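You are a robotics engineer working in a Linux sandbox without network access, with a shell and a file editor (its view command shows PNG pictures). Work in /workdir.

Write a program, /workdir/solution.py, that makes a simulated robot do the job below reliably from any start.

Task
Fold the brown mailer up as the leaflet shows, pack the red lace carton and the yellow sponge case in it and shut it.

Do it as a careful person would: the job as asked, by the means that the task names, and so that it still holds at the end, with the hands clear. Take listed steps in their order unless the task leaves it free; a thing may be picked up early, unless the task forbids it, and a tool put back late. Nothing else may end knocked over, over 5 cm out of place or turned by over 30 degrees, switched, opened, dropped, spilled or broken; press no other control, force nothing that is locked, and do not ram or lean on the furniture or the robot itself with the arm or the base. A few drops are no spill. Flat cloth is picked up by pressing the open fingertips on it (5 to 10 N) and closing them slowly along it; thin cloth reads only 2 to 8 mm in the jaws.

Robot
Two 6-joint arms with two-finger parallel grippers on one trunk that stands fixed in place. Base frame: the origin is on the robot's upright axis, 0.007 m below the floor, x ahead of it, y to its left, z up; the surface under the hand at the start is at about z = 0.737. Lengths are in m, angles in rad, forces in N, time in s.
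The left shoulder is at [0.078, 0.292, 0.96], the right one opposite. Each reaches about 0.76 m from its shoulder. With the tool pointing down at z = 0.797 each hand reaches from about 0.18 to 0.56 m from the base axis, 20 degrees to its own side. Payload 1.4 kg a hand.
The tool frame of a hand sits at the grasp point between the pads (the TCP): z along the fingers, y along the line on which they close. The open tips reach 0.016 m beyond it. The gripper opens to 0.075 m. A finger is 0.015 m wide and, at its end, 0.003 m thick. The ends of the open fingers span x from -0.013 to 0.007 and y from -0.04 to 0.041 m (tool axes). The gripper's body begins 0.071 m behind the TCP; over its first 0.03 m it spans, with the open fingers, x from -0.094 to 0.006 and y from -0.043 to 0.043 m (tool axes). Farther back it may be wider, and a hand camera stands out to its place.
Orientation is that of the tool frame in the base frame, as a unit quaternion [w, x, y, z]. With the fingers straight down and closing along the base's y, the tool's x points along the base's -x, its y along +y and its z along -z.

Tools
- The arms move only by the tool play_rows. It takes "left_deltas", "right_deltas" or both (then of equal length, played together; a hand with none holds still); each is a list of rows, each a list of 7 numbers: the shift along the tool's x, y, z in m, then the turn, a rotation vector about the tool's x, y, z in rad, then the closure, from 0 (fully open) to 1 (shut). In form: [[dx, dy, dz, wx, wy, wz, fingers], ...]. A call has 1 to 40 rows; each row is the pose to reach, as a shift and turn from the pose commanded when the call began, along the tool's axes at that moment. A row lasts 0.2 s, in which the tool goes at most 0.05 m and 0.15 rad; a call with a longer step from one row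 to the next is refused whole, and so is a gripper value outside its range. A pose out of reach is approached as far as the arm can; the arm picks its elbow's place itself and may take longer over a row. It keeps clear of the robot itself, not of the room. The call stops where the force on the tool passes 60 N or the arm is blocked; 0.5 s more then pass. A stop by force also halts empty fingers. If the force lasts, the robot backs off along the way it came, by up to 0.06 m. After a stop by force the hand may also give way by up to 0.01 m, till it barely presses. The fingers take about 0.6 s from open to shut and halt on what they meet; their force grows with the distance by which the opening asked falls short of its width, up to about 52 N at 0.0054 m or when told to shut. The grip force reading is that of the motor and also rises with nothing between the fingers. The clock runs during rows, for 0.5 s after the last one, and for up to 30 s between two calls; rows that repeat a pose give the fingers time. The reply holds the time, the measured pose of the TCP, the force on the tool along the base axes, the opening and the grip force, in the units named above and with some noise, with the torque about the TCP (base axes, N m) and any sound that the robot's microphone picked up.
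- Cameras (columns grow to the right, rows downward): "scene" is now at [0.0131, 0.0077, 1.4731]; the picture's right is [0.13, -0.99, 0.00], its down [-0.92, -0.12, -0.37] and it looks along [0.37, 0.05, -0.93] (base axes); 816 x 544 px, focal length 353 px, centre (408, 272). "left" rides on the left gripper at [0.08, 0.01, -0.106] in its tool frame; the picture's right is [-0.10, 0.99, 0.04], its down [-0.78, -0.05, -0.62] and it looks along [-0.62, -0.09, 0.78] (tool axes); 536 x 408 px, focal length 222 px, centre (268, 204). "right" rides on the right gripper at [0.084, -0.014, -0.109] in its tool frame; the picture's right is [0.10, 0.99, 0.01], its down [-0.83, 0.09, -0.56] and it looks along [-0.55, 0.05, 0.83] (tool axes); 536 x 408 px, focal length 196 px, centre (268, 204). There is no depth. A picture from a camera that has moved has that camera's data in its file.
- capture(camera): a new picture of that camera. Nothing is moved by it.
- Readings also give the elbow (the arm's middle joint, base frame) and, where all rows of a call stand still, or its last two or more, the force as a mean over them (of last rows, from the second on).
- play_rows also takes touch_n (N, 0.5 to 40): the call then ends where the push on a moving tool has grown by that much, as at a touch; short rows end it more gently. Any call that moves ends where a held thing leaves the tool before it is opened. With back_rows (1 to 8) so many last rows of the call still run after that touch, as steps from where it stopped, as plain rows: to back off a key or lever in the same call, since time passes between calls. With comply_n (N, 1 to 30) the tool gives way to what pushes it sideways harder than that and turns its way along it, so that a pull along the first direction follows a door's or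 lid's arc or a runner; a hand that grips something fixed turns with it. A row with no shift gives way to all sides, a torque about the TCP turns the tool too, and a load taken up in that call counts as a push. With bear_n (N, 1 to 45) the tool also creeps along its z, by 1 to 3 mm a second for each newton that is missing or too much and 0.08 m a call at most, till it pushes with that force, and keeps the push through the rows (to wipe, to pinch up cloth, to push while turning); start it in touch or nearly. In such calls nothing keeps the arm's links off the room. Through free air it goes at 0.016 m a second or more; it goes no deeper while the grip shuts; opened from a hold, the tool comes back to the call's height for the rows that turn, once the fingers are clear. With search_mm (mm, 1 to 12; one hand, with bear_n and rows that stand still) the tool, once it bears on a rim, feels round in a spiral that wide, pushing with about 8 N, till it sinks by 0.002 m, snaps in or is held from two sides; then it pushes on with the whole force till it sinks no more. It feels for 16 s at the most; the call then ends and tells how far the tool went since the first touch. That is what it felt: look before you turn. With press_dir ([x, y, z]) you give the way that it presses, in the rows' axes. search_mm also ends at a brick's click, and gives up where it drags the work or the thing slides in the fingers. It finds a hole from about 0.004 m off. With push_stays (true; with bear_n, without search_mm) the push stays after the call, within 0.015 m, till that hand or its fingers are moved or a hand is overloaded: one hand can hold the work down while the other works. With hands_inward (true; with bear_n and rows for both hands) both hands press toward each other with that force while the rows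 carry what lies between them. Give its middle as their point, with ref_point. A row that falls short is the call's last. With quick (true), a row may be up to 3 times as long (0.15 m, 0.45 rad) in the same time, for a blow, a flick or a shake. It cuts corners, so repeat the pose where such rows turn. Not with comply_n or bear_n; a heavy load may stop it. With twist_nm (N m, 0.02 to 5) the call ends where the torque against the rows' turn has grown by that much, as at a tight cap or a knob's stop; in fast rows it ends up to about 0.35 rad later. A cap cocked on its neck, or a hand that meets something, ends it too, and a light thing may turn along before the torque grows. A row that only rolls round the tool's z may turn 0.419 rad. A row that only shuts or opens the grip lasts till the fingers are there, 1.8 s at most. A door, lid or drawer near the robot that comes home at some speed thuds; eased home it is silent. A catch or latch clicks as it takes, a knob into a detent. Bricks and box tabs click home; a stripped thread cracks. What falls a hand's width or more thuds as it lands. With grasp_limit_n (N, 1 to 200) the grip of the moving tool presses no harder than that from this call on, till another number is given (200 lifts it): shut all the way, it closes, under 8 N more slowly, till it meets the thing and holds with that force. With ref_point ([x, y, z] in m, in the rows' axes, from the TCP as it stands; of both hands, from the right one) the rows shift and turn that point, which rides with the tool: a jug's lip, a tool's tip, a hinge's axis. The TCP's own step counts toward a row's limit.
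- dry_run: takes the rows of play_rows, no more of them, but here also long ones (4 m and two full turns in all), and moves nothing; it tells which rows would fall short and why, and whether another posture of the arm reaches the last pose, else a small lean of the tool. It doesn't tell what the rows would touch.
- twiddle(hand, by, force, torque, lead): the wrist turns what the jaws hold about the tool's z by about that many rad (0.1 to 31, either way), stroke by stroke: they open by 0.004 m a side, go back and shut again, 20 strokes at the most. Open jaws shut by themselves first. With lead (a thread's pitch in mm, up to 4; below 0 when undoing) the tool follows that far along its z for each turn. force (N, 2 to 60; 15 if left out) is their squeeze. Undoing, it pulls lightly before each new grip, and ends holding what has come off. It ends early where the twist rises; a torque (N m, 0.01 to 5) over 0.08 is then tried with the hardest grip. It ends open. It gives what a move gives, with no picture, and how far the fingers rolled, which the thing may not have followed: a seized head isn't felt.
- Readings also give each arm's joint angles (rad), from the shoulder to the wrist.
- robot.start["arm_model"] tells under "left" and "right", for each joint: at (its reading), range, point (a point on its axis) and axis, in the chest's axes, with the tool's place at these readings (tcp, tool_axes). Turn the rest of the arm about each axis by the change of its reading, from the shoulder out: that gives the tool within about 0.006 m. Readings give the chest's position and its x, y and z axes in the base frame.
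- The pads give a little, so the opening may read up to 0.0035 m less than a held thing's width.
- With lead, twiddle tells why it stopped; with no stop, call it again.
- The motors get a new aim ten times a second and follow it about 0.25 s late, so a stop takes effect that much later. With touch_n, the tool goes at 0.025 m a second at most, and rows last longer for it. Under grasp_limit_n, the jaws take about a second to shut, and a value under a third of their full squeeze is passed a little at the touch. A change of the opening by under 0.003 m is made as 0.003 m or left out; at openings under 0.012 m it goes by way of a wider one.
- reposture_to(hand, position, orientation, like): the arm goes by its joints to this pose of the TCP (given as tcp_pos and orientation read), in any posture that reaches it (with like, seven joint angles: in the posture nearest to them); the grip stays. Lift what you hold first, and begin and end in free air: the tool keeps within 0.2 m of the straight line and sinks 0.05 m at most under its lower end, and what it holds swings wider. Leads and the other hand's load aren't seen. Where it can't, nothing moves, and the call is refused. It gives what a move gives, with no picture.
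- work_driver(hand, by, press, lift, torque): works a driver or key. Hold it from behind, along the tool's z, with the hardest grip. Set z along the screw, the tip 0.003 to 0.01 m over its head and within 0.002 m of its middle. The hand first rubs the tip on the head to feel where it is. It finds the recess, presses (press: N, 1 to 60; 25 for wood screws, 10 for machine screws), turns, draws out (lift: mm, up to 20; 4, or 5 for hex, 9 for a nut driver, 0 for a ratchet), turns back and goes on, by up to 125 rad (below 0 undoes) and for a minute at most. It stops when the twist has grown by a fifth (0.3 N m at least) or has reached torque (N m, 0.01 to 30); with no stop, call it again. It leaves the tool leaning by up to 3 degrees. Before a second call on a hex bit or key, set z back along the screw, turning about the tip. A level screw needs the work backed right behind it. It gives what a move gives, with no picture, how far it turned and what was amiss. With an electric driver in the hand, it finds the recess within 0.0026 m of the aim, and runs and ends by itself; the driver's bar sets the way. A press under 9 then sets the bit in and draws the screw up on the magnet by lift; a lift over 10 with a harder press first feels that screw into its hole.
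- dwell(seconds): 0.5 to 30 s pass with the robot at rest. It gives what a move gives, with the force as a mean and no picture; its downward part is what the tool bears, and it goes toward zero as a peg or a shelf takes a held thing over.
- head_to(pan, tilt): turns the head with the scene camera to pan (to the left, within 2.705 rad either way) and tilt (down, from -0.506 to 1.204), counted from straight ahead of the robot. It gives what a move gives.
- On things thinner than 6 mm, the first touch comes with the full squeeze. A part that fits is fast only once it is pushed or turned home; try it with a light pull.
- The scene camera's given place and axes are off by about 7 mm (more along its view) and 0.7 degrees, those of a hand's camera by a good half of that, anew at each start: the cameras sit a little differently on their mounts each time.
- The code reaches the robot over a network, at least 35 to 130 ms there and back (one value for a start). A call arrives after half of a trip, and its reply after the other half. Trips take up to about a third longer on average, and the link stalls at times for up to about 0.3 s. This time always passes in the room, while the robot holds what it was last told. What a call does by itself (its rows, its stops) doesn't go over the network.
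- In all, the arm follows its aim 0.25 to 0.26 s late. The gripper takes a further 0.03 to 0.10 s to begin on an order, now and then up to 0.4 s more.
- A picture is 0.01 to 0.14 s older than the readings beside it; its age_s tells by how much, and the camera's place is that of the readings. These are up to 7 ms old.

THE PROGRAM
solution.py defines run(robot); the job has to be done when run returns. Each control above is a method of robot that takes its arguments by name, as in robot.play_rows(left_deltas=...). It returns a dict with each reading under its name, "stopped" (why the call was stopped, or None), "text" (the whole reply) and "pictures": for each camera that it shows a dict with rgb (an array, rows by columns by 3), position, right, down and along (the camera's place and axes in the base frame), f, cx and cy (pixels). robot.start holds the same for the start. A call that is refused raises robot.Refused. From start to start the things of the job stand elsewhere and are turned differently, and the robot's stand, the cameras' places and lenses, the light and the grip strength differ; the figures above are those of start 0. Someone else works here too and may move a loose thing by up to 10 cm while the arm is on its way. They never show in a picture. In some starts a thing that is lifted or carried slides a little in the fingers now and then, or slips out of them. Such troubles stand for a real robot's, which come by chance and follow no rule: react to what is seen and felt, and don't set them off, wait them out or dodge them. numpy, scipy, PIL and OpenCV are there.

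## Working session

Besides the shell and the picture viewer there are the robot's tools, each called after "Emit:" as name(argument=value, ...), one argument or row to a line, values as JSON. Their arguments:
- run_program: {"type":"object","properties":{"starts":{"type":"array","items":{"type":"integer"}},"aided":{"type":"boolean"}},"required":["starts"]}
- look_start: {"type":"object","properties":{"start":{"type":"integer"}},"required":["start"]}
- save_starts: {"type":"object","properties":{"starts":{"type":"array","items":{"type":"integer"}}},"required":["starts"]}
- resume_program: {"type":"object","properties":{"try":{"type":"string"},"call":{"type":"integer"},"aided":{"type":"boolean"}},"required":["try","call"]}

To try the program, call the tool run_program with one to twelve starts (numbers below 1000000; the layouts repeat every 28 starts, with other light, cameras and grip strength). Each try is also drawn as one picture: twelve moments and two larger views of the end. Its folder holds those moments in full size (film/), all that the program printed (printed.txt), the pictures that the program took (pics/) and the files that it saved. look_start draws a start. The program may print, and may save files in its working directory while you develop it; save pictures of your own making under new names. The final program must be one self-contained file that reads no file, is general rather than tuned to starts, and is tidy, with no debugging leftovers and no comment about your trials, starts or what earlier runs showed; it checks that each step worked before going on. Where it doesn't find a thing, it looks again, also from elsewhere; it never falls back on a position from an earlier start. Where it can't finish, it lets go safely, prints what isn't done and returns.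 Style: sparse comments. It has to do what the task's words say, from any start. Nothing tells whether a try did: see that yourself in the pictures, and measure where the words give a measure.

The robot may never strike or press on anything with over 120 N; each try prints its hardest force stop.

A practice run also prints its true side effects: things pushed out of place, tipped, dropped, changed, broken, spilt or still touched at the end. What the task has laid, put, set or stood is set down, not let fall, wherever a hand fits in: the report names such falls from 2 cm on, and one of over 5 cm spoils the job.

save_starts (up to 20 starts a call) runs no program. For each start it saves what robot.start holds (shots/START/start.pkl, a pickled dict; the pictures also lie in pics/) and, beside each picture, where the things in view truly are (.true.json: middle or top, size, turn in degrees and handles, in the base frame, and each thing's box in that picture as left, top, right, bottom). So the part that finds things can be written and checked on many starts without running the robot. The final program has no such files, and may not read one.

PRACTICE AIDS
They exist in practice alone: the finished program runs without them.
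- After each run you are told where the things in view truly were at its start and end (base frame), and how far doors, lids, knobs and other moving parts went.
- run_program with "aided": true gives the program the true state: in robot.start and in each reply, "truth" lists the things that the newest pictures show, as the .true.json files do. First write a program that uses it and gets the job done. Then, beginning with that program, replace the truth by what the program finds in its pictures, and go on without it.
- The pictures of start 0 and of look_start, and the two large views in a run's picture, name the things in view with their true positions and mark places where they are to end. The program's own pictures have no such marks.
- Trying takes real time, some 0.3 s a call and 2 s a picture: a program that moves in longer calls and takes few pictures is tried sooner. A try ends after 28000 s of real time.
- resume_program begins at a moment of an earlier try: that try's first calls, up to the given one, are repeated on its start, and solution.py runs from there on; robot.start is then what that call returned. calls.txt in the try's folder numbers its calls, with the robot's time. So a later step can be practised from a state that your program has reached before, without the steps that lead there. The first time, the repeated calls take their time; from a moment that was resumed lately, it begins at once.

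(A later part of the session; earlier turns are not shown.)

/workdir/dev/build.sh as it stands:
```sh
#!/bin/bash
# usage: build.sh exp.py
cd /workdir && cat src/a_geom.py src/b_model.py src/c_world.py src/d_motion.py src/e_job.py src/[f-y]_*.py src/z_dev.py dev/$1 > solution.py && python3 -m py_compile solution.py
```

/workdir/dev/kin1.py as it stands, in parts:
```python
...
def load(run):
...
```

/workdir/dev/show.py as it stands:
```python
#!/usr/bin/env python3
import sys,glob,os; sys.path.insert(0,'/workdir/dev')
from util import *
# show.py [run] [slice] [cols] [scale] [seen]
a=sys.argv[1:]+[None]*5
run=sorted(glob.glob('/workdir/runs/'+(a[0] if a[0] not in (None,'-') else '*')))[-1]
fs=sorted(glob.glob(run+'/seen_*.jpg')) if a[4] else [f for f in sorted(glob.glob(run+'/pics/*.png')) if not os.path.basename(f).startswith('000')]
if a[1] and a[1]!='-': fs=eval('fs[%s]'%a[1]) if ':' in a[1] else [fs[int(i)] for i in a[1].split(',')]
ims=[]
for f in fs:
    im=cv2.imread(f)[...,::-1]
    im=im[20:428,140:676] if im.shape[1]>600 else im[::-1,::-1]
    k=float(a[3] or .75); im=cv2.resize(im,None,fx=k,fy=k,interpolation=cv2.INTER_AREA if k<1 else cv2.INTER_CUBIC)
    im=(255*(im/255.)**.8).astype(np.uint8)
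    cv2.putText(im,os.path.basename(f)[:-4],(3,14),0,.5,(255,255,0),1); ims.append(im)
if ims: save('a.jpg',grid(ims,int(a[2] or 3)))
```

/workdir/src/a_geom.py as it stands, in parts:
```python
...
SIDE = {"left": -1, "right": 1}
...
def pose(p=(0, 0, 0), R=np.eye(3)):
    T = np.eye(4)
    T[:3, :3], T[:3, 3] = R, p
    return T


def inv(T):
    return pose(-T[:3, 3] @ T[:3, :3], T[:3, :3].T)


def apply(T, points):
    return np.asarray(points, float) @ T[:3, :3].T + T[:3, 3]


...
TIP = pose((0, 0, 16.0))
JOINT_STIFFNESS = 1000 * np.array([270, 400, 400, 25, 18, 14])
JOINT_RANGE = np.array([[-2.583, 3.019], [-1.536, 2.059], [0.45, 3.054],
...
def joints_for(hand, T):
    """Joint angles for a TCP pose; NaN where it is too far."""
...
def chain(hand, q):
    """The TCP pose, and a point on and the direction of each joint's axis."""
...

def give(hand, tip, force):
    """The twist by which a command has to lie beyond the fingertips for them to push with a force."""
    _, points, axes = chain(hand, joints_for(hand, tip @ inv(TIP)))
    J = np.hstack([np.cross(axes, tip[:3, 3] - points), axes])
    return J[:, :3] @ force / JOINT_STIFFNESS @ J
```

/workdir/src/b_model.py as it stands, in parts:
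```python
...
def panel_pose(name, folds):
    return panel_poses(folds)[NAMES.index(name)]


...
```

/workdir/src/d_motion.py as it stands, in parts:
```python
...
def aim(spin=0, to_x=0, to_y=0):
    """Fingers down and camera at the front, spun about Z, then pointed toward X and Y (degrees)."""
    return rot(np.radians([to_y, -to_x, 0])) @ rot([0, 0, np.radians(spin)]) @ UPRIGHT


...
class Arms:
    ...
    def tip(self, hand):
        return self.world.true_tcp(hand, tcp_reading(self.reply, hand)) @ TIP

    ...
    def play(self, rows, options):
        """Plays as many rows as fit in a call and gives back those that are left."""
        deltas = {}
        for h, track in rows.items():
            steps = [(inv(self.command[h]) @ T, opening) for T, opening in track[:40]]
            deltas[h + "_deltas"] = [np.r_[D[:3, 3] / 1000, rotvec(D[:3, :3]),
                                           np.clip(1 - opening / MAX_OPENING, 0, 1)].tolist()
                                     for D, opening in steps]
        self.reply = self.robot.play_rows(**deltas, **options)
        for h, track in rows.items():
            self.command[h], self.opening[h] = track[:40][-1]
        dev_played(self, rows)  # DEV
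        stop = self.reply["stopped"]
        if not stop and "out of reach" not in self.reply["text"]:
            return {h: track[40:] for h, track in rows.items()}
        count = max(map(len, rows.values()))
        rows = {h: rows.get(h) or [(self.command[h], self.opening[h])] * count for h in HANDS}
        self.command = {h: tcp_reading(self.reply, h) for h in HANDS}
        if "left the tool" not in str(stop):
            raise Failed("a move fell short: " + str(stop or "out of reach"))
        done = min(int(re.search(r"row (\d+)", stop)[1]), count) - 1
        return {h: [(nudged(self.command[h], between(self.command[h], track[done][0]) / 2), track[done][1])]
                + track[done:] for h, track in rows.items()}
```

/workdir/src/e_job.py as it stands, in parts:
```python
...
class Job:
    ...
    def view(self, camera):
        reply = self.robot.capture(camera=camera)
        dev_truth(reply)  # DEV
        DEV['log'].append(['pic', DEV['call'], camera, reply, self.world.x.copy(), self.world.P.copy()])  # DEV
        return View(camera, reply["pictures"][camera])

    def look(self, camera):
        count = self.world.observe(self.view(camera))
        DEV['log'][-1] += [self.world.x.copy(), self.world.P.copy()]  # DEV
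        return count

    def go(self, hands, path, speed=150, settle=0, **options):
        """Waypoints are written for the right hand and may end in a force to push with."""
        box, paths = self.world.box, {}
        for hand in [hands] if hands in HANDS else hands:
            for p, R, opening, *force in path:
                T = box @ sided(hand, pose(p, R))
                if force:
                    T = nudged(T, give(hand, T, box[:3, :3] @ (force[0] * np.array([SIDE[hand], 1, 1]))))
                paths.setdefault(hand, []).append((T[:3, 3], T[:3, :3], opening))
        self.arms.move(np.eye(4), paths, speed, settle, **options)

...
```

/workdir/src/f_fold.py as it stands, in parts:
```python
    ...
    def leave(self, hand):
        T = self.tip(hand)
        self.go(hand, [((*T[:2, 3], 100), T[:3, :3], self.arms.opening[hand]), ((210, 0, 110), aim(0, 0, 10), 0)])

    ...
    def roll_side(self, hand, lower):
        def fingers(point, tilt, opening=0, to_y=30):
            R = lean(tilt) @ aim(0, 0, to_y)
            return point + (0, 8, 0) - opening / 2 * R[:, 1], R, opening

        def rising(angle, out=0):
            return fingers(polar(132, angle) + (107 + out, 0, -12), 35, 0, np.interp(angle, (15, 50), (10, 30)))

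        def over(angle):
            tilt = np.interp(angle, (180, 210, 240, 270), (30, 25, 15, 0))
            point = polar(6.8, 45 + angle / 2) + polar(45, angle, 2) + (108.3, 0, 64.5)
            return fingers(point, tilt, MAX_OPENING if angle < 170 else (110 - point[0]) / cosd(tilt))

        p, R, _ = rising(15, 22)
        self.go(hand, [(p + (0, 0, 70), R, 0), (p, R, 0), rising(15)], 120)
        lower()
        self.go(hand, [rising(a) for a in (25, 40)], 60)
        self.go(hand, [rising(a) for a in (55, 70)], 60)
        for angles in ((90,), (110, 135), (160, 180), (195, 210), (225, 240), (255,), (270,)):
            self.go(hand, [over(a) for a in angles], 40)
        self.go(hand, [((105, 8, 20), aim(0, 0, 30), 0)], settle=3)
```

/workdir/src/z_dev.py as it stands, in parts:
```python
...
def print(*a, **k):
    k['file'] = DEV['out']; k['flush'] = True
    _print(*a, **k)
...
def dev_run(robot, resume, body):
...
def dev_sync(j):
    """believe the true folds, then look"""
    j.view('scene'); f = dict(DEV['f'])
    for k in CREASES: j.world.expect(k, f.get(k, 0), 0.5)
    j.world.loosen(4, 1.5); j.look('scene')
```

```bash
cd /workdir; cat > dev/side.py <<'E'
import pickle,sys,glob,numpy as np
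run=sorted(glob.glob('/workdir/runs/'+sys.argv[1]+'*'))[-1]
L=pickle.load(open(run+'/log.pkl','rb')); h=sys.argv[3] if len(sys.argv)>3 else 'right'
c=lambda a:np.cos(np.radians(a)); s=lambda a:np.sin(np.radians(a))
for e in L:
    if e[0]=='play' and e[1]>=int(sys.argv[2]):
        f={t['name'][13:]:t['now'] for t in e[2]['truth'] if 'now' in t}
        try: o,t,i=f[h+' outer wall'],f[h+' wall top'],f[h+' inner wall']
        except KeyError: continue
        X=108.3+63*c(o)+6.8*c(o+t)+65*c(o+t+i); z=1.5+63*s(o)+6.8*s(o+t)+65*s(o+t+i)
        print(e[1],o,t,i,'sum %.1f tab X %.1f z %.2f'%(o+t+i,X,z-1.5*abs(c(o+t+i))),'w %.1f g %.0f'%(1000*e[2][h+'_width'],e[2][h+'_gripper_force']),'f/b',f.get('front wall'),f.get('back wall'),'ears',f.get(h+' front ear'),f.get(h+' back ear'))
E
python3 dev/side.py 041 143; echo; python3 dev/side.py 038 140 | head -8;  python3 dev/side.py 038 155 left
```

```text
143 90.4 85.7 28.4 sum 204.5 tab X 41.9 z 36.64 w 32.1 g 2 f/b None 86.0 ears 93.5 90.2
144 90.2 88.9 54.1 sum 233.2 tab X 62.3 z 11.66 w 27.5 g 3 f/b None 86.0 ears 92.5 89.8
145 90.1 90.6 54.3 sum 235.0 tab X 64.1 z 10.31 w 27.5 g 3 f/b None 85.6 ears 92.3 89.7
146 89.1 92.4 70.6 sum 252.1 tab X 82.5 z 2.00 w 20.1 g 4 f/b None 85.5 ears 89.6 89.5
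147 89.7 89.7 73.7 sum 253.1 tab X 82.9 z 1.94 w 19.0 g 49 f/b None 85.8 ears 89.6 89.6
148 89.7 88.5 75.3 sum 253.5 tab X 83.4 z 1.96 w 18.9 g 47 f/b None 85.8 ears 89.6 89.6
149 90.3 84.4 80.2 sum 254.9 tab X 84.3 z 1.98 w 18.4 g 45 f/b None 85.8 ears 89.9 89.9
150 89.1 85.3 80.5 sum 254.9 tab X 85.6 z 2.01 w 20.4 g 13 f/b None 85.7 ears 89.5 89.5
151 90.0 69.5 110.6 sum 270.1 tab X 102.0 z 1.88 w 8.3 g 54 f/b None 85.7 ears 89.6 89.6
152 89.9 69.4 109.2 sum 268.5 tab X 100.3 z 1.89 w 30.4 g 0 f/b None 85.4 ears 89.6 89.6
153 89.9 69.4 109.1 sum 268.4 tab X 100.2 z 1.89 w 30.4 g 0 f/b None 85.4 ears 89.6 None
155 89.8 69.4 109.0 sum 268.2 tab X 100.1 z 1.90 w 0.0 g 37 f/b 85.0 85.4 ears 89.6 None
156 89.8 69.6 108.8 sum 268.2 tab X 100.1 z 1.88 w 0.0 g 37 f/b 85.0 85.4 ears 89.6 None
157 89.8 69.9 108.5 sum 268.2 tab X 100.1 z 1.84 w 0.0 g 36 f/b 85.0 85.6 ears 89.6 None
158 89.8 70.1 108.3 sum 268.2 tab X 100.1 z 1.82 w 0.0 g 36 f/b 85.0 85.6 ears 89.6 None
159 89.8 70.2 108.1 sum 268.1 tab X 100.0 z 1.81 w 0.0 g 36 f/b 85.0 85.6 ears 89.6 None
160 89.8 69.7 108.6 sum 268.1 tab X 100.0 z 1.87 w 0.0 g 37 f/b None 85.3 ears 89.6 None
161 89.8 69.6 108.6 sum 268.0 tab X 99.9 z 1.88 w 0.0 g 37 f/b None 85.3 ears 89.6 None
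162 89.8 69.6 108.5 sum 267.9 tab X 99.8 z 1.88 w 0.0 g 37 f/b None 83.5 ears 89.6 None
163 89.8 69.6 108.5 sum 267.9 tab X 99.8 z 1.88 w 0.0 g 37 f/b 85.0 83.5 ears 89.6 None
164 89.8 69.6 108.5 sum 267.9 tab X 99.8 z 1.88 w 0.0 g 36 f/b None 83.5 ears 89.6 None
169 89.8 69.6 108.5 sum 267.9 tab X 99.8 z 1.88 w 0.0 g 37 f/b 85.0 83.5 ears 89.6 89.6
170 89.8 69.5 108.5 sum 267.8 tab X 99.7 z 1.89 w 0.0 g 37 f/b 85.0 83.6 ears 89.6 89.6
171 89.8 69.9 108.1 sum 267.8 tab X 99.6 z 1.85 w 0.0 g 36 f/b 85.0 83.6 ears 89.6 89.6
172 89.8 70.1 107.9 sum 267.8 tab X 99.6 z 1.83 w 0.0 g 37 f/b 85.0 83.6 ears 89.6 89.6
173 89.8 70.3 107.7 sum 267.8 tab X 99.6 z 1.80 w 0.0 g 37 f/b 85.0 83.7 ears 89.6 89.6
175 89.8 69.8 108.1 sum 267.7 tab X 99.5 z 1.86 w 0.0 g 37 f/b None None ears 89.6 89.6

140 89.8 62.8 81.8 sum 234.4 tab X 64.6 z 13.90 w 33.8 g 1 f/b None 83.6 ears 91.9 89.6
141 89.9 64.9 110.7 sum 265.5 tab X 97.2 z 2.48 w 11.6 g 10 f/b None 83.6 ears 90.1 89.6
142 90.1 65.5 114.4 sum 270.0 tab X 102.0 z 2.31 w 8.3 g 54 f/b None 83.6 ears 89.7 89.7
143 89.1 58.6 104.4 sum 252.1 tab X 83.6 z 5.81 w 30.3 g 0 f/b None 83.6 ears 89.4 89.4
144 90.3 62.0 117.7 sum 270.0 tab X 101.9 z 2.66 w 8.7 g 26 f/b None 83.6 ears 89.9 89.9
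145 90.3 62.0 117.7 sum 270.0 tab X 101.9 z 2.66 w 8.7 g 26 f/b 83.3 83.5 ears 89.9 89.9
146 90.3 61.9 117.8 sum 270.0 tab X 102.0 z 2.67 w 8.7 g 27 f/b 83.3 83.4 ears 89.9 89.9
147 90.3 61.8 117.9 sum 270.0 tab X 102.0 z 2.68 w 8.7 g 26 f/b 83.3 83.3 ears 89.9 89.9
155 89.8 70.0 78.9 sum 238.7 tab X 68.4 z 10.53 w 32.5 g 2 f/b None 83.1 ears 89.6 90.9
156 89.0 68.6 96.6 sum 254.2 tab X 85.4 z 4.13 w 21.1 g 2 f/b None 83.1 ears 89.4 89.4
157 89.8 69.5 107.7 sum 267.0 tab X 98.8 z 1.91 w 11.1 g 7 f/b None 83.1 ears 89.9 89.9
158 90.0 69.3 110.7 sum 270.0 tab X 101.9 z 1.90 w 8.7 g 38 f/b None None ears 89.7 89.9
159 50.8 34.5 58.0 sum 143.3 tab X 96.6 z 94.74 w 29.8 g 0 f/b None None ears 84.2 85.2
```

```bash
cd /workdir; cat > dev/x.py <<'E'
def body(j):
    R=aim(0,0,30)
    j.go('right',[((105,-20,100),R,30),((105,5,30),R,30)],100)
    for g in (4,7,10,15):
        j.go('right',[((105,5,30),R,0)],settle=6,grasp_limit_n=g)
    j.go('right',[((105,5,20),R,0)],15)
    j.go('right',[((105,5,10),R,0)],15)
    j.go('right',[((105,5,10),R,0,(0,0,-15))],15)
    j.go('right',[((105,5,20),R,30)],30,grasp_limit_n=200)
def run(robot): dev_run(robot, ('041_start13',175), body)
E
dev/build.sh x.py; python3 dev/fake.py
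```

```text
fake ok, 20 s
```

Emit:
resume_program(
  try="041_start13",
  call=175,
  aided=true,
)

```text
start 13: the program ran to its end; ended at 392 s after 9 calls; force stops 0; side effects: mailer right side is still touched; mailer right inner is still touched; picture: runs/042_start13/film.png
truly, at the start (base frame, m): brown mailer middle [0.386, 0.013, 0.733], turned -95.0 degrees; red lace carton middle [0.41, 0.41, 0.741], turned 165.0 degrees; brown mailer inside top [0.39, 0.013, 0.735], turned -95.0 degrees; yellow sponge case middle [0.406, -0.316, 0.741], turned -24.0 degrees; brown mailer right front ear middle [0.278, -0.113, 0.733], turned to -0.0 degrees (shut 90.0, open 0.0); brown mailer left wall top middle [0.402, 0.187, 0.733], turned to 0.0 degrees (shut 90.0, open 0.0); brown mailer left outer wall middle [0.399, 0.152, 0.733], turned to 0.0 degrees (shut 90.0, open 0.0); brown mailer left front ear middle [0.302, 0.156, 0.733], turned to -0.0 degrees (shut 90.0, open 0.0); brown mailer right outer wall middle [0.374, -0.126, 0.733], turned to 0.0 degrees (shut 90.0, open 0.0); brown mailer left inner wall middle [0.405, 0.221, 0.733], turned to 0.0 degrees (shut 90.0, open 0.0); brown mailer right wall top middle [0.371, -0.161, 0.733], turned to 0.0 degrees (shut 90.0, open 0.0); brown mailer right inner wall middle [0.368, -0.195, 0.733], turned to 0.0 degrees (shut 90.0, open 0.0); brown mailer front wall middle [0.289, 0.022, 0.733], turned to 0.0 degrees (shut 90.0, open 0.0); brown mailer left back ear middle [0.495, 0.139, 0.733], turned to 0.0 degrees (shut 90.0, open 0.0); brown mailer right back ear middle [0.471, -0.13, 0.733], turned to 0.0 degrees (shut 90.0, open 0.0); brown mailer back wall middle [0.484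, 0.004, 0.733], turned to -0.0 degrees (shut 90.0, open 0.0)
truly, at the end (base frame, m): brown mailer middle [0.382, -0.003, 0.735], turned -96.0 degrees; red lace carton middle [0.41, 0.41, 0.741], turned 165.0 degrees; brown mailer inside top [0.386, -0.003, 0.736], turned -96.0 degrees; yellow sponge case middle [0.406, -0.316, 0.741], turned -24.0 degrees; brown mailer right inner wall middle [0.372, -0.093, 0.774], turned to 92.2 degrees (shut 90.0, open 0.0); brown mailer right outer wall middle [0.37, -0.111, 0.768], turned to 88.7 degrees (shut 90.0, open 0.0); brown mailer right wall top middle [0.371, -0.107, 0.801], turned to 66.3 degrees (shut 90.0, open 0.0); brown mailer right front ear middle [0.332, -0.103, 0.769], turned to 89.4 degrees (shut 90.0, open 0.0); brown mailer front wall middle [0.313, 0.005, 0.766], turned to 84.9 degrees (shut 90.0, open 0.0); brown mailer back wall middle [0.452, -0.01, 0.766], turned to 82.6 degrees (shut 90.0, open 0.0); brown mailer left inner wall middle [0.404, 0.205, 0.733], turned to 0.1 degrees (shut 90.0, open 0.0); brown mailer left wall top middle [0.4, 0.171, 0.733], turned to -0.1 degrees (shut 90.0, open 0.0); brown mailer left lid wing middle [0.477, 0.111, 0.862], turned to 0.0 degrees (shut 90.0, open 0.0); brown mailer right lid wing middle [0.452, -0.129, 0.865], turned to -0.6 degrees (shut 90.0, open 0.0); brown mailer left outer wall middle [0.396, 0.137, 0.733], turned to 0.9 degrees (shut 90.0, open 0.0); brown mailer left front ear middle [0.354, 0.11, 0.766], turned to 83.8 degrees (shut 90.0, open 0.0)
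truly, parts that move: brown mailer right front ear turns from 90 (shut) to 0 (open) degrees: -0 at the start, -0 to 90 on the way, 89.4 at the end; brown mailer left wall top turns from 90 (shut) to 0 (open) degrees: 0 at the start, -0.1 to 0 on the way, -0.1 at the end; brown mailer left outer wall turns from 90 (shut) to 0 (open) degrees: 0 at the start, 0 to 0.9 on the way, 0.9 at the end; brown mailer left front ear turns from 90 (shut) to 0 (open) degrees: -0 at the start, -0 to 84 on the way, 83.8 at the end; brown mailer right outer wall turns from 90 (shut) to 0 (open) degrees: 0 at the start, 0 to 90.4 on the way, 88.7 at the end; brown mailer left inner wall turns from 90 (shut) to 0 (open) degrees: 0 at the start, 0 to 0.1 on the way, 0.1 at the end; brown mailer right wall top turns from 90 (shut) to 0 (open) degrees: 0 at the start, 0 to 70.3 on the way, 66.3 at the end; brown mailer right inner wall turns from 90 (shut) to 0 (open) degrees: 0 at the start, 0 to 113.4 on the way, 92.2 at the end
```

```bash
cd /workdir; dev/log; python3 dev/side.py 042 176
```

```text
/workdir/runs/042_start13
#176 t376 | R [106,4,29] e[1,-1,-1] F[1,-2,2] w31 BOX[0.384,0.008,0.733] -96.0 0 front=85 back=84 Lfe=84 Lbe=87 Rfe=90 Router=90 Rtop=70 Rinner=108
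#177 t380 | R [106,5,29] e[1,0,-1] F[0,-1,0] w8 BOX[0.384,0.007,0.733] -96.0 0 Rtop=67 Rinner=113
#178 t382 | R [106,5,29] e[1,0,-1] F[1,-1,-1] w8 
#179 t384 | R [106,5,29] e[1,0,-1] F[-1,-1,0] w8 
#180 t386 | R [106,5,29] e[1,0,-1] F[0,0,1] w8 
#181 t387 | R [107,4,27] e[2,-1,7] F[6,-10,27] w8 
#182 t389 | R [106,8,14] e[1,3,4] F[1,-3,13] w9 BOX[0.385,0.007,0.733] -96.0 0 Rtop=68 Rinner=112
#183 t390 | R [106,7,9] e[-7,17,9] F[2,-2,12] w9 Rtop=69 Rinner=111
#184 t392 | R [105,5,19] e[0,0,-1] F[-4,3,-4] w30 BOX[0.382,-0.003,0.735] -96.0 1 back=83 Router=89 Rtop=66 Rinner=92
176 89.8 69.8 108.1 sum 267.7 tab X 99.5 z 1.86 w 30.8 g 0 f/b 85.0 83.6 ears 89.6 None
177 90.1 66.6 113.3 sum 270.0 tab X 101.9 z 2.19 w 8.5 g 39 f/b 84.9 83.4 ears 89.7 None
178 90.1 66.6 113.3 sum 270.0 tab X 101.9 z 2.19 w 8.5 g 38 f/b 84.9 83.4 ears 89.7 None
179 90.1 66.6 113.4 sum 270.1 tab X 102.1 z 2.19 w 8.5 g 39 f/b 84.9 83.4 ears 89.7 None
180 90.1 66.5 113.4 sum 270.0 tab X 101.9 z 2.20 w 8.5 g 38 f/b 84.9 83.4 ears 89.7 None
181 90.4 66.7 113.2 sum 270.3 tab X 101.9 z 2.14 w 8.5 g 39 f/b 84.9 83.4 ears 90.0 None
182 90.3 67.8 112.2 sum 270.3 tab X 102.0 z 2.03 w 9.2 g 15 f/b 84.9 83.5 ears 89.9 None
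183 90.2 69.0 111.0 sum 270.2 tab X 102.0 z 1.91 w 9.2 g 15 f/b 84.9 83.5 ears 89.8 None
184 88.7 66.3 92.3 sum 247.3 tab X 78.5 z 6.81 w 30.3 g 1 f/b 84.9 82.6 ears 89.4 None
```

```bash
cd /workdir; cat > dev/x.py <<'E'
def body(j):
    hand='right'
    j.go(hand,[((103,15,25),aim(0,0,35),15)],40)
    R=aim(0,0,50)
    j.go(hand,[((104,25,28),R,12)],40)
    j.go(hand,[((104,25,18),R,12)],20)
    j.go(hand,[((104,25,12),R,12)],20)
    j.go(hand,[((104,25,12),R,12,(0,0,-12))],20)
    j.go(hand,[((104,25,12),R,12,(0,0,-25))],20)
    j.view('right')
    for w in (9,12,8.5,12,0,12):
        j.go(hand,[((104,25,12),R,w,(0,0,-25))],20,settle=5)
    j.go('right',[((105,25,25),R,30)],30)
def run(robot): dev_run(robot, ('037_start13',140), body)
E
dev/build.sh x.py; python3 dev/fake.py
```

```text
fake ok, 23 s
```

Emit:
resume_program(
  try="037_start13",
  call=140,
  aided=true,
)

```text
start 13: the program ran to its end; ended at 332 s after 9 calls; force stops 1, the hardest at 64 N; side effects: mailer left back ear is still touched; mailer right side is still touched; mailer right inner is still touched; mailer right roll is still touched; picture: runs/043_start13/film.png
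truly, at the start (base frame, m): brown mailer middle [0.386, 0.013, 0.733], turned -95.0 degrees; red lace carton middle [0.41, 0.41, 0.741], turned 165.0 degrees; brown mailer inside top [0.39, 0.013, 0.735], turned -95.0 degrees; yellow sponge case middle [0.406, -0.316, 0.741], turned -24.0 degrees; brown mailer right front ear middle [0.278, -0.113, 0.733], turned to -0.0 degrees (shut 90.0, open 0.0); brown mailer left wall top middle [0.402, 0.187, 0.733], turned to 0.0 degrees (shut 90.0, open 0.0); brown mailer left outer wall middle [0.399, 0.152, 0.733], turned to 0.0 degrees (shut 90.0, open 0.0); brown mailer left front ear middle [0.302, 0.156, 0.733], turned to -0.0 degrees (shut 90.0, open 0.0); brown mailer right outer wall middle [0.374, -0.126, 0.733], turned to 0.0 degrees (shut 90.0, open 0.0); brown mailer left inner wall middle [0.405, 0.221, 0.733], turned to 0.0 degrees (shut 90.0, open 0.0); brown mailer right wall top middle [0.371, -0.161, 0.733], turned to 0.0 degrees (shut 90.0, open 0.0); brown mailer right inner wall middle [0.368, -0.195, 0.733], turned to 0.0 degrees (shut 90.0, open 0.0); brown mailer front wall middle [0.289, 0.022, 0.733], turned to 0.0 degrees (shut 90.0, open 0.0); brown mailer left back ear middle [0.495, 0.139, 0.733], turned to 0.0 degrees (shut 90.0, open 0.0); brown mailer right back ear middle [0.471, -0.13, 0.733], turned to 0.0 degrees (shut 90.0, open 0.0); brown mailer back wall middle [0.484, 0.004, 0.733], turned to -0.0 degrees (shut 90.0, open 0.0)
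truly, at the end (base frame, m): brown mailer middle [0.394, 0.013, 0.734], turned -93.0 degrees; brown mailer inside top [0.398, 0.012, 0.736], turned -93.0 degrees; yellow sponge case middle [0.406, -0.316, 0.741], turned -24.0 degrees; brown mailer right outer wall middle [0.388, -0.095, 0.766], turned to 90.2 degrees (shut 90.0, open 0.0); brown mailer right wall top middle [0.388, -0.092, 0.798], turned to 68.3 degrees (shut 90.0, open 0.0); brown mailer right front ear middle [0.348, -0.09, 0.767], turned to 89.8 degrees (shut 90.0, open 0.0); brown mailer left outer wall middle [0.402, 0.152, 0.734], turned to 0.5 degrees (shut 90.0, open 0.0); brown mailer left front ear middle [0.36, 0.123, 0.767], turned to 84.0 degrees (shut 90.0, open 0.0); brown mailer left wall top middle [0.404, 0.187, 0.735], turned to -0.1 degrees (shut 90.0, open 0.0); brown mailer left lid wing middle [0.481, 0.128, 0.864], turned to 0.0 degrees (shut 90.0, open 0.0); brown mailer back wall middle [0.464, 0.009, 0.766], turned to 83.5 degrees (shut 90.0, open 0.0); brown mailer left inner wall middle [0.406, 0.221, 0.735], turned to 0.1 degrees (shut 90.0, open 0.0); brown mailer right lid wing middle [0.467, -0.112, 0.864], turned to -0.0 degrees (shut 90.0, open 0.0); brown mailer front wall middle [0.324, 0.017, 0.764], turned to 83.7 degrees (shut 90.0, open 0.0); brown mailer lid middle [0.474, 0.008, 0.862], turned to -0.2 degrees (shut 90.0, open 0.0); brown mailer tuck flap middle [0.484, 0.008, 0.954], turned to -0.0 degrees (shut 90.0, open 0.0)
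truly, parts that move: brown mailer right front ear turns from 90 (shut) to 0 (open) degrees: -0 at the start, -0 to 91.9 on the way, 89.8 at the end; brown mailer left wall top turns from 90 (shut) to 0 (open) degrees: 0 at the start, -0.1 to 0 on the way, -0.1 at the end; brown mailer left outer wall turns from 90 (shut) to 0 (open) degrees: 0 at the start, 0 to 0.7 on the way, 0.5 at the end; brown mailer left front ear turns from 90 (shut) to 0 (open) degrees: -0 at the start, -0 to 84.1 on the way, 84 at the end; brown mailer right outer wall turns from 90 (shut) to 0 (open) degrees: 0 at the start, 0 to 90.3 on the way, 90.2 at the end; brown mailer left inner wall turns from 90 (shut) to 0 (open) degrees: 0 at the start, 0 to 0.1 on the way, 0.1 at the end; brown mailer right wall top turns from 90 (shut) to 0 (open) degrees: 0 at the start, 0 to 69.1 on the way, 68.3 at the end; brown mailer right inner wall turns from 90 (shut) to 0 (open) degrees: 0 at the start, 0 to 115.1 on the way, 111.7 at the end
```

```bash
cd /workdir; dev/log; python3 dev/side.py 043 140; python3 dev/show.py - - 1 1
```

```text
/workdir/runs/043_start13
#141 t322 | R [100,14,27] e[-3,-1,2] F[3,-2,1] w15 BOX[0.388,0.014,0.733] -95.0 0 front=82 back=84 Lfe=84 Lbe=91 Rfe=90 Router=90 Rtop=63 Rinner=107
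#142 t324 | R [104,21,26] e[0,-4,-2] F[1,-1,2] w11 BOX[0.391,0.013,0.734] -94.0 0 Lbe=90 Rinner=113 stopped in row 2 (right hand): the held thing left the tool; the commanded pose is now the measured one
#143 t325 | L [-105,36,39] e[6,18,22] F[-3,-6,13] w2 | R [104,23,26] e[0,-2,-2] F[2,-2,2] w11 BOX[0.391,0.012,0.733] -94.0 0 front=83 Rinner=114
#144 t326 | R [104,26,19] e[0,1,1] F[2,-3,4] w11 Rinner=115
#145 t327 | R [105,26,18] e[1,1,6] F[5,-12,24] w11 Rtop=69 Rinner=109
#146 t329 | R [106,25,15] e[-5,15,18] F[3,-11,30] w11 
#147 t331 | R [108,23,11] e[-10,30,31] F[5,-16,47] w11 
  TRUE [0.391, 0.012, 0.733] -94.0 tilt 0 front=84 back=84 Lfe=84 Rfe=90 Router=90 Rtop=69 Rinner=109
#149 t332 | l [-106,39,43] e[4,22,26] F[0,0,2] w2 | R [105,31,21] e[-13,38,41] F[4,-4,14] w10 BOX[0.394,0.013,0.734] -93.0 1 Rinner=112 stops so far: 1, the hardest at 64 N stopped in row 1 (right hand): the force on the tool passed its limit at 64 N (the read
Traceback (most recent call last):
  File "solution.py", line 797, in dev_run
    body(job)
  File "solution.py", line 830, in body
    j.go(hand,[((104,25,12),R,w,(0,0,-25))],20,settle=5)
  File "solution.py", line 573, in go
    self.arms.move(np.eye(4), paths, speed, settle, **options)
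  File "solution.py", line 518, in move
    rows = self.play(rows, options)
  File "solution.py", line 539, in play
    raise Failed("a move fell short: " + str(stop or "out of reach"))
<run_path>.Failed: a move fell short: stopped in row 1 (right hand): the force on the tool passed its limit at 64 N (the readings are from after the stop); the commanded pose is now the measured one

140 89.8 62.8 81.8 sum 234.4 tab X 64.6 z 13.90 w 33.8 g 1 f/b None 83.6 ears 91.9 89.6
141 89.5 63.4 107.3 sum 260.2 tab X 91.7 z 3.29 w 15.1 g 8 f/b 82.1 83.6 ears 89.8 None
142 90.0 64.2 112.8 sum 267.0 tab X 98.8 z 2.47 w 11.1 g 3 f/b 82.9 83.5 ears 89.9 None
143 90.1 63.6 113.9 sum 267.6 tab X 99.4 z 2.51 w 10.9 g 2 f/b 83.2 84.0 ears 89.9 None
144 90.2 63.1 115.1 sum 268.4 tab X 100.2 z 2.54 w 10.9 g 1 f/b 83.3 84.0 ears 90.0 None
145 90.1 69.1 109.2 sum 268.4 tab X 100.0 z 1.90 w 11.1 g 3 f/b 83.5 84.0 ears 89.8 None
146 90.3 69.0 109.3 sum 268.6 tab X 100.0 z 1.89 w 11.1 g 3 f/b 83.6 84.0 ears 90.0 None
147 90.3 69.1 109.1 sum 268.5 tab X 99.9 z 1.87 w 11.1 g 4 f/b 83.6 84.0 ears 89.9 None
149 90.2 68.3 111.7 sum 270.2 tab X 102.0 z 1.99 w 9.9 g 6 f/b 83.7 83.5 ears 89.8 None
```

```bash
cd /workdir; cat > dev/x.py <<'E'
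def body(j):
    hand='right'
    R=aim(0,0,50)
    for w in (9,13,10,14,0,12):
        j.go(hand,[((104,25,12),R,w)],20,settle=5)
    j.go('right',[((105,25,25),R,30)],30)
def run(robot): dev_run(robot, ('043_start13',145), body)
E
dev/build.sh x.py; python3 dev/fake.py
```

```text
fake ok, 13 s
```

Emit:
resume_program(
  try="043_start13",
  call=145,
  aided=true,
)

```text
start 13: the program ran to its end; ended at 339 s after 7 calls; force stops 0; side effects: mailer left back ear is still touched; mailer right inner is still touched; picture: runs/044_start13/film.png
truly, at the start (base frame, m): brown mailer middle [0.386, 0.013, 0.733], turned -95.0 degrees; red lace carton middle [0.41, 0.41, 0.741], turned 165.0 degrees; brown mailer inside top [0.39, 0.013, 0.735], turned -95.0 degrees; yellow sponge case middle [0.406, -0.316, 0.741], turned -24.0 degrees; brown mailer right front ear middle [0.278, -0.113, 0.733], turned to -0.0 degrees (shut 90.0, open 0.0); brown mailer left wall top middle [0.402, 0.187, 0.733], turned to 0.0 degrees (shut 90.0, open 0.0); brown mailer left outer wall middle [0.399, 0.152, 0.733], turned to 0.0 degrees (shut 90.0, open 0.0); brown mailer left front ear middle [0.302, 0.156, 0.733], turned to -0.0 degrees (shut 90.0, open 0.0); brown mailer right outer wall middle [0.374, -0.126, 0.733], turned to 0.0 degrees (shut 90.0, open 0.0); brown mailer left inner wall middle [0.405, 0.221, 0.733], turned to 0.0 degrees (shut 90.0, open 0.0); brown mailer right wall top middle [0.371, -0.161, 0.733], turned to 0.0 degrees (shut 90.0, open 0.0); brown mailer right inner wall middle [0.368, -0.195, 0.733], turned to 0.0 degrees (shut 90.0, open 0.0); brown mailer front wall middle [0.289, 0.022, 0.733], turned to 0.0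 degrees (shut 90.0, open 0.0); brown mailer left back ear middle [0.495, 0.139, 0.733], turned to 0.0 degrees (shut 90.0, open 0.0); brown mailer right back ear middle [0.471, -0.13, 0.733], turned to 0.0 degrees (shut 90.0, open 0.0); brown mailer back wall middle [0.484, 0.004, 0.733], turned to -0.0 degrees (shut 90.0, open 0.0)
truly, at the end (base frame, m): brown mailer middle [0.391, 0.013, 0.733], turned -94.0 degrees; brown mailer inside top [0.395, 0.012, 0.735], turned -94.0 degrees; yellow sponge case middle [0.406, -0.316, 0.741], turned -24.0 degrees; brown mailer right inner wall middle [0.385, -0.08, 0.77], turned to 97.4 degrees (shut 90.0, open 0.0); brown mailer right outer wall middle [0.384, -0.096, 0.765], turned to 88.7 degrees (shut 90.0, open 0.0); brown mailer right wall top middle [0.384, -0.094, 0.798], turned to 64.0 degrees (shut 90.0, open 0.0); brown mailer right front ear middle [0.345, -0.09, 0.767], turned to 89.4 degrees (shut 90.0, open 0.0); brown mailer left outer wall middle [0.4, 0.152, 0.734], turned to 0.6 degrees (shut 90.0, open 0.0); brown mailer left front ear middle [0.358, 0.123, 0.767], turned to 84.0 degrees (shut 90.0, open 0.0); brown mailer left wall top middle [0.403, 0.187, 0.734], turned to -0.1 degrees (shut 90.0, open 0.0); brown mailer left lid wing middle [0.479, 0.128, 0.862], turned to 0.0 degrees (shut 90.0, open 0.0); brown mailer back wall middle [0.461, 0.008, 0.765], turned to 84.1 degrees (shut 90.0, open 0.0); brown mailer left inner wall middle [0.405, 0.221, 0.734], turned to 0.1 degrees (shut 90.0, open 0.0); brown mailer right lid wing middle [0.464, -0.113, 0.862], turned to -0.0 degrees (shut 90.0, open 0.0); brown mailer front wall middle [0.322, 0.017, 0.764], turned to 83.6 degrees (shut 90.0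, open 0.0); brown mailer lid middle [0.471, 0.007, 0.861], turned to -0.3 degrees (shut 90.0, open 0.0)
truly, parts that move: brown mailer right front ear turns from 90 (shut) to 0 (open) degrees: -0 at the start, -0 to 91.9 on the way, 89.4 at the end; brown mailer left wall top turns from 90 (shut) to 0 (open) degrees: 0 at the start, -0.1 to 0 on the way, -0.1 at the end; brown mailer left outer wall turns from 90 (shut) to 0 (open) degrees: 0 at the start, 0 to 0.7 on the way, 0.6 at the end; brown mailer left front ear turns from 90 (shut) to 0 (open) degrees: -0 at the start, -0 to 84.1 on the way, 84 at the end; brown mailer right outer wall turns from 90 (shut) to 0 (open) degrees: 0 at the start, 0 to 90.4 on the way, 88.7 at the end; brown mailer left inner wall turns from 90 (shut) to 0 (open) degrees: 0 at the start, 0 to 0.1 on the way, 0.1 at the end; brown mailer right wall top turns from 90 (shut) to 0 (open) degrees: 0 at the start, 0 to 70.5 on the way, 64 at the end; brown mailer right inner wall turns from 90 (shut) to 0 (open) degrees: 0 at the start, 0 to 115.1 on the way, 97.4 at the end
```

```bash
cd /workdir; dev/log; python3 dev/side.py 044 145
```

```text
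/workdir/runs/044_start13
#146 t329 | R [105,26,18] e[1,1,6] F[3,-11,24] w10 BOX[0.391,0.012,0.733] -94.0 0 front=84 back=84 Lfe=84 Lbe=90 Rfe=90 Router=90 Rtop=69 Rinner=110
#147 t331 | R [104,27,18] e[0,2,6] F[5,-12,23] w13 
#148 t332 | R [105,27,19] e[1,2,7] F[4,-13,20] w10 
#149 t334 | R [103,28,18] e[-1,3,6] F[1,-11,20] w14 Rtop=70 Rinner=104
#150 t336 | R [105,28,19] e[1,3,7] F[8,-14,24] w8 BOX[0.391,0.013,0.733] -94.0 0 Rtop=68 Rinner=112
#151 t338 | R [103,28,19] e[-1,3,7] F[7,-8,20] w13 Rtop=69 Rinner=106
#152 t339 | R [101,27,27] e[-4,2,2] F[-2,2,-3] w30 Router=89 Rtop=64 Rinner=97
145 90.1 69.1 109.2 sum 268.4 tab X 100.0 z 1.90 w 11.1 g 3 f/b 83.5 84.0 ears 89.8 None
146 90.4 68.6 110.2 sum 269.2 tab X 100.6 z 1.92 w 9.5 g 20 f/b 83.6 84.0 ears 90.2 None
147 90.0 69.4 109.4 sum 268.8 tab X 100.6 z 1.88 w 12.9 g 2 f/b 83.6 84.0 ears 89.8 None
148 90.3 68.7 110.1 sum 269.1 tab X 100.6 z 1.92 w 10.4 g 3 f/b 83.6 84.0 ears 90.0 None
149 90.0 70.5 103.8 sum 264.3 tab X 95.4 z 1.94 w 13.6 g 11 f/b 83.6 84.0 ears 90.2 None
150 90.4 67.5 112.4 sum 270.3 tab X 101.9 z 2.05 w 8.5 g 53 f/b 83.7 84.0 ears 90.0 None
151 90.4 69.3 105.7 sum 265.4 tab X 96.3 z 1.95 w 13.1 g 8 f/b 83.7 84.1 ears 90.3 None
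152 88.7 64.0 97.4 sum 250.1 tab X 81.6 z 5.97 w 30.1 g 1 f/b 83.6 84.1 ears 89.4 None
```

```bash
cd /workdir; cat > dev/x.py <<'E'
def body(j):
    hand='right'
    R=aim(0,0,50)
    for w in (8,12,7,12,6,0,8,0,9,0,10):
        j.go(hand,[((104,22,7),R,w)],20,settle=5)
    j.go('right',[((105,25,25),R,30)],30)
def run(robot): dev_run(robot, ('043_start13',145), body)
E
dev/build.sh x.py; python3 dev/fake.py
```

```text
fake ok, 23 s
```

Emit:
resume_program(
  try="043_start13",
  call=145,
  aided=true,
)

```text
start 13: the program ran to its end; ended at 349 s after 12 calls; force stops 0; side effects: mailer left back ear is still touched; picture: runs/045_start13/film.png
truly, at the start (base frame, m): brown mailer middle [0.386, 0.013, 0.733], turned -95.0 degrees; red lace carton middle [0.41, 0.41, 0.741], turned 165.0 degrees; brown mailer inside top [0.39, 0.013, 0.735], turned -95.0 degrees; yellow sponge case middle [0.406, -0.316, 0.741], turned -24.0 degrees; brown mailer right front ear middle [0.278, -0.113, 0.733], turned to -0.0 degrees (shut 90.0, open 0.0); brown mailer left wall top middle [0.402, 0.187, 0.733], turned to 0.0 degrees (shut 90.0, open 0.0); brown mailer left outer wall middle [0.399, 0.152, 0.733], turned to 0.0 degrees (shut 90.0, open 0.0); brown mailer left front ear middle [0.302, 0.156, 0.733], turned to -0.0 degrees (shut 90.0, open 0.0); brown mailer right outer wall middle [0.374, -0.126, 0.733], turned to 0.0 degrees (shut 90.0, open 0.0); brown mailer left inner wall middle [0.405, 0.221, 0.733], turned to 0.0 degrees (shut 90.0, open 0.0); brown mailer right wall top middle [0.371, -0.161, 0.733], turned to 0.0 degrees (shut 90.0, open 0.0); brown mailer right inner wall middle [0.368, -0.195, 0.733], turned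 to 0.0 degrees (shut 90.0, open 0.0); brown mailer front wall middle [0.289, 0.022, 0.733], turned to 0.0 degrees (shut 90.0, open 0.0); brown mailer left back ear middle [0.495, 0.139, 0.733], turned to 0.0 degrees (shut 90.0, open 0.0); brown mailer right back ear middle [0.471, -0.13, 0.733], turned to 0.0 degrees (shut 90.0, open 0.0); brown mailer back wall middle [0.484, 0.004, 0.733], turned to -0.0 degrees (shut 90.0, open 0.0)
truly, at the end (base frame, m): brown mailer middle [0.392, 0.012, 0.733], turned -94.0 degrees; brown mailer inside top [0.396, 0.012, 0.735], turned -94.0 degrees; yellow sponge case middle [0.406, -0.316, 0.741], turned -24.0 degrees; brown mailer right outer wall middle [0.385, -0.096, 0.765], turned to 89.5 degrees (shut 90.0, open 0.0); brown mailer right wall top middle [0.385, -0.093, 0.796], turned to 91.0 degrees (shut 90.0, open 0.0); brown mailer right front ear middle [0.347, -0.09, 0.765], turned to 89.6 degrees (shut 90.0, open 0.0); brown mailer left front ear middle [0.361, 0.122, 0.765], turned to 84.0 degrees (shut 90.0, open 0.0); brown mailer left outer wall middle [0.401, 0.152, 0.734], turned to 0.6 degrees (shut 90.0, open 0.0); brown mailer left wall top middle [0.403, 0.187, 0.734], turned to -0.1 degrees (shut 90.0, open 0.0); brown mailer left lid wing middle [0.477, 0.128, 0.862], turned to 0.0 degrees (shut 90.0, open 0.0); brown mailer back wall middle [0.461, 0.008, 0.765], turned to 85.1 degrees (shut 90.0, open 0.0); brown mailer left inner wall middle [0.405, 0.221, 0.734], turned to 0.1 degrees (shut 90.0, open 0.0); brown mailer right lid wing middle [0.462, -0.113, 0.862], turned to -0.0 degrees (shut 90.0, open 0.0); brown mailer front wall middle [0.324, 0.017, 0.765], turned to 87.9 degrees (shut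 90.0, open 0.0); brown mailer lid middle [0.469, 0.007, 0.861], turned to -0.3 degrees (shut 90.0, open 0.0); brown mailer tuck flap middle [0.478, 0.007, 0.953], turned to -0.0 degrees (shut 90.0, open 0.0)
truly, parts that move: brown mailer right front ear turns from 90 (shut) to 0 (open) degrees: -0 at the start, -0 to 90.6 on the way, 89.6 at the end; brown mailer left wall top turns from 90 (shut) to 0 (open) degrees: 0 at the start, -0.1 to 0 on the way, -0.1 at the end; brown mailer left outer wall turns from 90 (shut) to 0 (open) degrees: 0 at the start, 0 to 0.6 on the way, 0.6 at the end; brown mailer left front ear turns from 90 (shut) to 0 (open) degrees: -0 at the start, -0 to 84 on the way, 84 at the end; brown mailer right outer wall turns from 90 (shut) to 0 (open) degrees: 0 at the start, 0 to 90.5 on the way, 89.5 at the end; brown mailer left inner wall turns from 90 (shut) to 0 (open) degrees: 0 at the start, 0 to 0.1 on the way, 0.1 at the end; brown mailer right wall top turns from 90 (shut) to 0 (open) degrees: 0 at the start, 0 to 91.1 on the way, 91 at the end; brown mailer right inner wall turns from 90 (shut) to 0 (open) degrees: 0 at the start, 0 to 0 on the way, 0 at the end
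```

```bash
cd /workdir; dev/log; python3 dev/side.py 045 145
```

```text
/workdir/runs/045_start13
#146 t329 | R [107,25,14] e[3,3,7] F[7,-13,36] w10 BOX[0.391,0.012,0.733] -94.0 0 front=84 back=84 Lfe=84 Rfe=90 Router=90 Rtop=69
#147 t331 | R [105,27,17] e[1,5,10] F[4,-17,32] w13 
#148 t333 | R [106,27,17] e[2,5,10] F[11,-19,32] w10 
#149 t334 | R [104,29,18] e[0,7,11] F[3,-17,30] w13 Rtop=83 heard: click, click
#150 t336 | R [105,30,18] e[1,8,11] F[7,-17,29] w9 front=86 Rtop=86
#151 t338 | R [105,30,18] e[1,8,11] F[9,-15,28] w9 
#152 t340 | R [105,30,18] e[1,8,11] F[7,-16,27] w9 Rtop=87
#153 t342 | R [105,30,18] e[1,8,11] F[5,-13,28] w9 BOX[0.392,0.012,0.733] -94.0 0 
#154 t344 | R [105,31,18] e[1,9,11] F[9,-14,27] w9 front=88 back=85 Rtop=91
#155 t346 | R [105,31,18] e[1,9,11] F[9,-13,27] w9 
#156 t348 | R [105,32,18] e[1,10,11] F[4,-11,24] w10 
#157 t349 | R [106,26,25] e[1,1,0] F[0,0,-1] w30 Router=90
145 90.1 69.1 109.2 sum 268.4 tab X 100.0 z 1.90 w 11.1 g 3 f/b 83.5 84.0 ears 89.8 None
```

```bash
cd /workdir; python3 - <<'E'
import re
p='src/a_geom.py'; s=open(p).read()
i=s.index('def give(')
s=s[:i]+'''def give(hand, tip, force, contact=(0, 0, 0)):
    """The twist by which a command has to lie beyond the fingertips for the hand to push with a force."""
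    _, points, axes = chain(hand, joints_for(hand, tip @ inv(TIP)))
    torques = np.cross(axes, apply(tip, contact) - points) @ force
    return torques / JOINT_STIFFNESS @ np.hstack([np.cross(axes, tip[:3, 3] - points), axes])
'''
s=s.replace('JOINT_STIFFNESS =','PALM = (6, 0, -82)\nJOINT_STIFFNESS =')
open(p,'w').write(s)
p='src/e_job.py'; s=open(p).read()
s=s.replace("box[:3, :3] @ (force[0] * np.array([SIDE[hand], 1, 1]))))","box[:3, :3] @ (force[0] * np.array([SIDE[hand], 1, 1])), *force[1:]))")
open(p,'w').write(s)
p='src/d_motion.py'; s=open(p).read()
s=s.replace('''        stop = self.reply["stopped"]
''','''        self.heard += "".join(re.findall(r"heard:.*", self.reply["text"]))
        stop = self.reply["stopped"]
''')
open(p,'w').write(s)
p='src/f_fold.py'; s=open(p).read()
i=s.index('        self.go(hand, [rising(a) for a in (25, 40)], 60)')
s=s[:i]+'''        self.go(hand, [rising(a) for a in (25, 40, 55, 70)], 60)
        self.go(hand, [over(a) for a in (90, 110, 135, 160, 180, 195, 210, 225, 240)]
                + [((103, 15, 25), aim(0, 0, 35), 15), ((104, 22, 28), aim(0, 0, 50), 13)], 40)
        return self.click_tabs(hand)

    def click_tabs(self, hand):
        """The palm bears on the ridge while the jaws work the tabs over their slots."""
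        R = aim(0, 0, 50)
        self.arms.heard = ""
        self.go(hand, [((105, 22, 19), R, 13, (0, 0, -15), PALM)], 20)
        ridge = self.tip(hand)[2, 3]
        for push, squeeze in ((32, 6.5), (35, 5), (38, 0), (41, 7.5), (44, 6), (44, 0)):
            for opening in (squeeze, 11.5):
                self.go(hand, [((105, 22, ridge), R, opening, (0, 0, -push), PALM)], 20, 4)
            if "click" in self.arms.heard:
                break
        self.go(hand, [((105, 22, 28), R, 22), ((105, 8, 25), aim(0, 0, 30), 22)], 40)
        return "click" in self.arms.heard
'''
open(p,'w').write(s)
E
cat > dev/x.py <<'E'
def body(j):
    grip = inv(panel_pose("back", {"back": 27}))[:3, :3] @ aim(0, 0, 3)
    def H(a,tip=np.eye(4),w=0,above=0):
        T=tip@panel_pose("back", {"back": a}) @ pose((105, 102, 36), grip)@pose((0,0,-above)); return T[:3,3],T[:3,:3],w
    j.go('left',[H(87,panel_pose('right outer',{'right outer':-7}))],50)
    print(j.roll_side('right',lambda:(j.go('left',[H(87)],50),j.go('left',[(*H(87),(0,0,-12))],50))))
    j.go('left',[H(87)],50); j.go('left',[H(87,w=40)]); j.leave('left')
    R=aim(0,0,30)
    j.go('right',[((105,8,25),R,0)],settle=2)
    T=panel_pose('right outer',{'right outer':-7})@pose((105,8,25),R)
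    j.go('right',[(T[:3,3],T[:3,:3],0)],50)
    print(j.roll_side('left',lambda:(j.go('right',[((105,8,25),R,0)],50),j.go('right',[((105,8,25),R,0,(0,0,-12))],50))))
    j.go('right',[((105,8,25),R,0)],50); j.go('right',[((105,8,25),R,22)])
    j.leave('left'); j.leave('right'); dev_sync(j); j.look('left'); j.look('right')
def run(robot): dev_run(robot, ('037_start13',129), body)
E
dev/build.sh x.py; python3 dev/fake.py
```

```text
fake ok, 97 s
```

Emit:
resume_program(
  try="037_start13",
  call=129,
  aided=true,
)

```text
start 13: the program ran to its end; ended at 360 s after 27 calls; force stops 1, the hardest at 61 N; side effects: mailer right side is still touched; mailer right inner is still touched; mailer left side is still touched; mailer left inner is still touched; picture: runs/046_start13/film.png
truly, at the start (base frame, m): brown mailer middle [0.386, 0.013, 0.733], turned -95.0 degrees; red lace carton middle [0.41, 0.41, 0.741], turned 165.0 degrees; brown mailer inside top [0.39, 0.013, 0.735], turned -95.0 degrees; yellow sponge case middle [0.406, -0.316, 0.741], turned -24.0 degrees; brown mailer right front ear middle [0.278, -0.113, 0.733], turned to -0.0 degrees (shut 90.0, open 0.0); brown mailer left wall top middle [0.402, 0.187, 0.733], turned to 0.0 degrees (shut 90.0, open 0.0); brown mailer left outer wall middle [0.399, 0.152, 0.733], turned to 0.0 degrees (shut 90.0, open 0.0); brown mailer left front ear middle [0.302, 0.156, 0.733], turned to -0.0 degrees (shut 90.0, open 0.0); brown mailer right outer wall middle [0.374, -0.126, 0.733], turned to 0.0 degrees (shut 90.0, open 0.0); brown mailer left inner wall middle [0.405, 0.221, 0.733], turned to 0.0 degrees (shut 90.0, open 0.0); brown mailer right wall top middle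 [0.371, -0.161, 0.733], turned to 0.0 degrees (shut 90.0, open 0.0); brown mailer right inner wall middle [0.368, -0.195, 0.733], turned to 0.0 degrees (shut 90.0, open 0.0); brown mailer front wall middle [0.289, 0.022, 0.733], turned to 0.0 degrees (shut 90.0, open 0.0); brown mailer left back ear middle [0.495, 0.139, 0.733], turned to 0.0 degrees (shut 90.0, open 0.0); brown mailer right back ear middle [0.471, -0.13, 0.733], turned to 0.0 degrees (shut 90.0, open 0.0); brown mailer back wall middle [0.484, 0.004, 0.733], turned to -0.0 degrees (shut 90.0, open 0.0)
truly, at the end (base frame, m): brown mailer middle [0.402, 0.005, 0.733], turned -98.0 degrees; red lace carton middle [0.41, 0.41, 0.741], turned 165.0 degrees; brown mailer inside top [0.406, 0.005, 0.735], turned -98.0 degrees; yellow sponge case middle [0.406, -0.316, 0.741], turned -24.0 degrees; brown mailer left inner wall middle [0.414, 0.099, 0.767], turned to 87.2 degrees (shut 90.0, open 0.0); brown mailer left outer wall middle [0.416, 0.113, 0.765], turned to 90.4 degrees (shut 90.0, open 0.0); brown mailer right inner wall middle [0.389, -0.095, 0.765], turned to 90.0 degrees (shut 90.0, open 0.0); brown mailer right outer wall middle [0.388, -0.102, 0.765], turned to 90.3 degrees (shut 90.0, open 0.0); brown mailer right wall top middle [0.388, -0.098, 0.796], turned to 90.5 degrees (shut 90.0, open 0.0); brown mailer left wall top middle [0.416, 0.109, 0.797], turned to 79.6 degrees (shut 90.0, open 0.0); brown mailer right front ear middle [0.351, -0.094, 0.765], turned to 89.9 degrees (shut 90.0, open 0.0); brown mailer left front ear middle [0.378, 0.114, 0.765], turned to 90.0 degrees (shut 90.0, open 0.0); brown mailer left back ear middle [0.454, 0.104, 0.765], turned to 90.0 degrees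 (shut 90.0, open 0.0); brown mailer right back ear middle [0.426, -0.104, 0.765], turned to 89.9 degrees (shut 90.0, open 0.0); brown mailer front wall middle [0.335, 0.014, 0.765], turned to 87.7 degrees (shut 90.0, open 0.0); brown mailer right lid wing middle [0.461, -0.124, 0.863], turned to -0.0 degrees (shut 90.0, open 0.0)
truly, parts that move: brown mailer right front ear turns from 90 (shut) to 0 (open) degrees: -0 at the start, -39.7 to 145.3 on the way, 89.9 at the end; brown mailer left wall top turns from 90 (shut) to 0 (open) degrees: 0 at the start, -0.1 to 95.6 on the way, 79.6 at the end; brown mailer left outer wall turns from 90 (shut) to 0 (open) degrees: 0 at the start, 0 to 90.4 on the way, 90.4 at the end; brown mailer left front ear turns from 90 (shut) to 0 (open) degrees: -0 at the start, -39.7 to 147 on the way, 90 at the end; brown mailer right outer wall turns from 90 (shut) to 0 (open) degrees: 0 at the start, -0.2 to 90.5 on the way, 90.3 at the end; brown mailer left inner wall turns from 90 (shut) to 0 (open) degrees: 0 at the start, 0 to 87.2 on the way, 87.2 at the end; brown mailer right wall top turns from 90 (shut) to 0 (open) degrees: 0 at the start, -0.1 to 90.5 on the way, 90.5 at the end; brown mailer right inner wall turns from 90 (shut) to 0 (open) degrees: 0 at the start, 0 to 112 on the way, 90 at the end
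```

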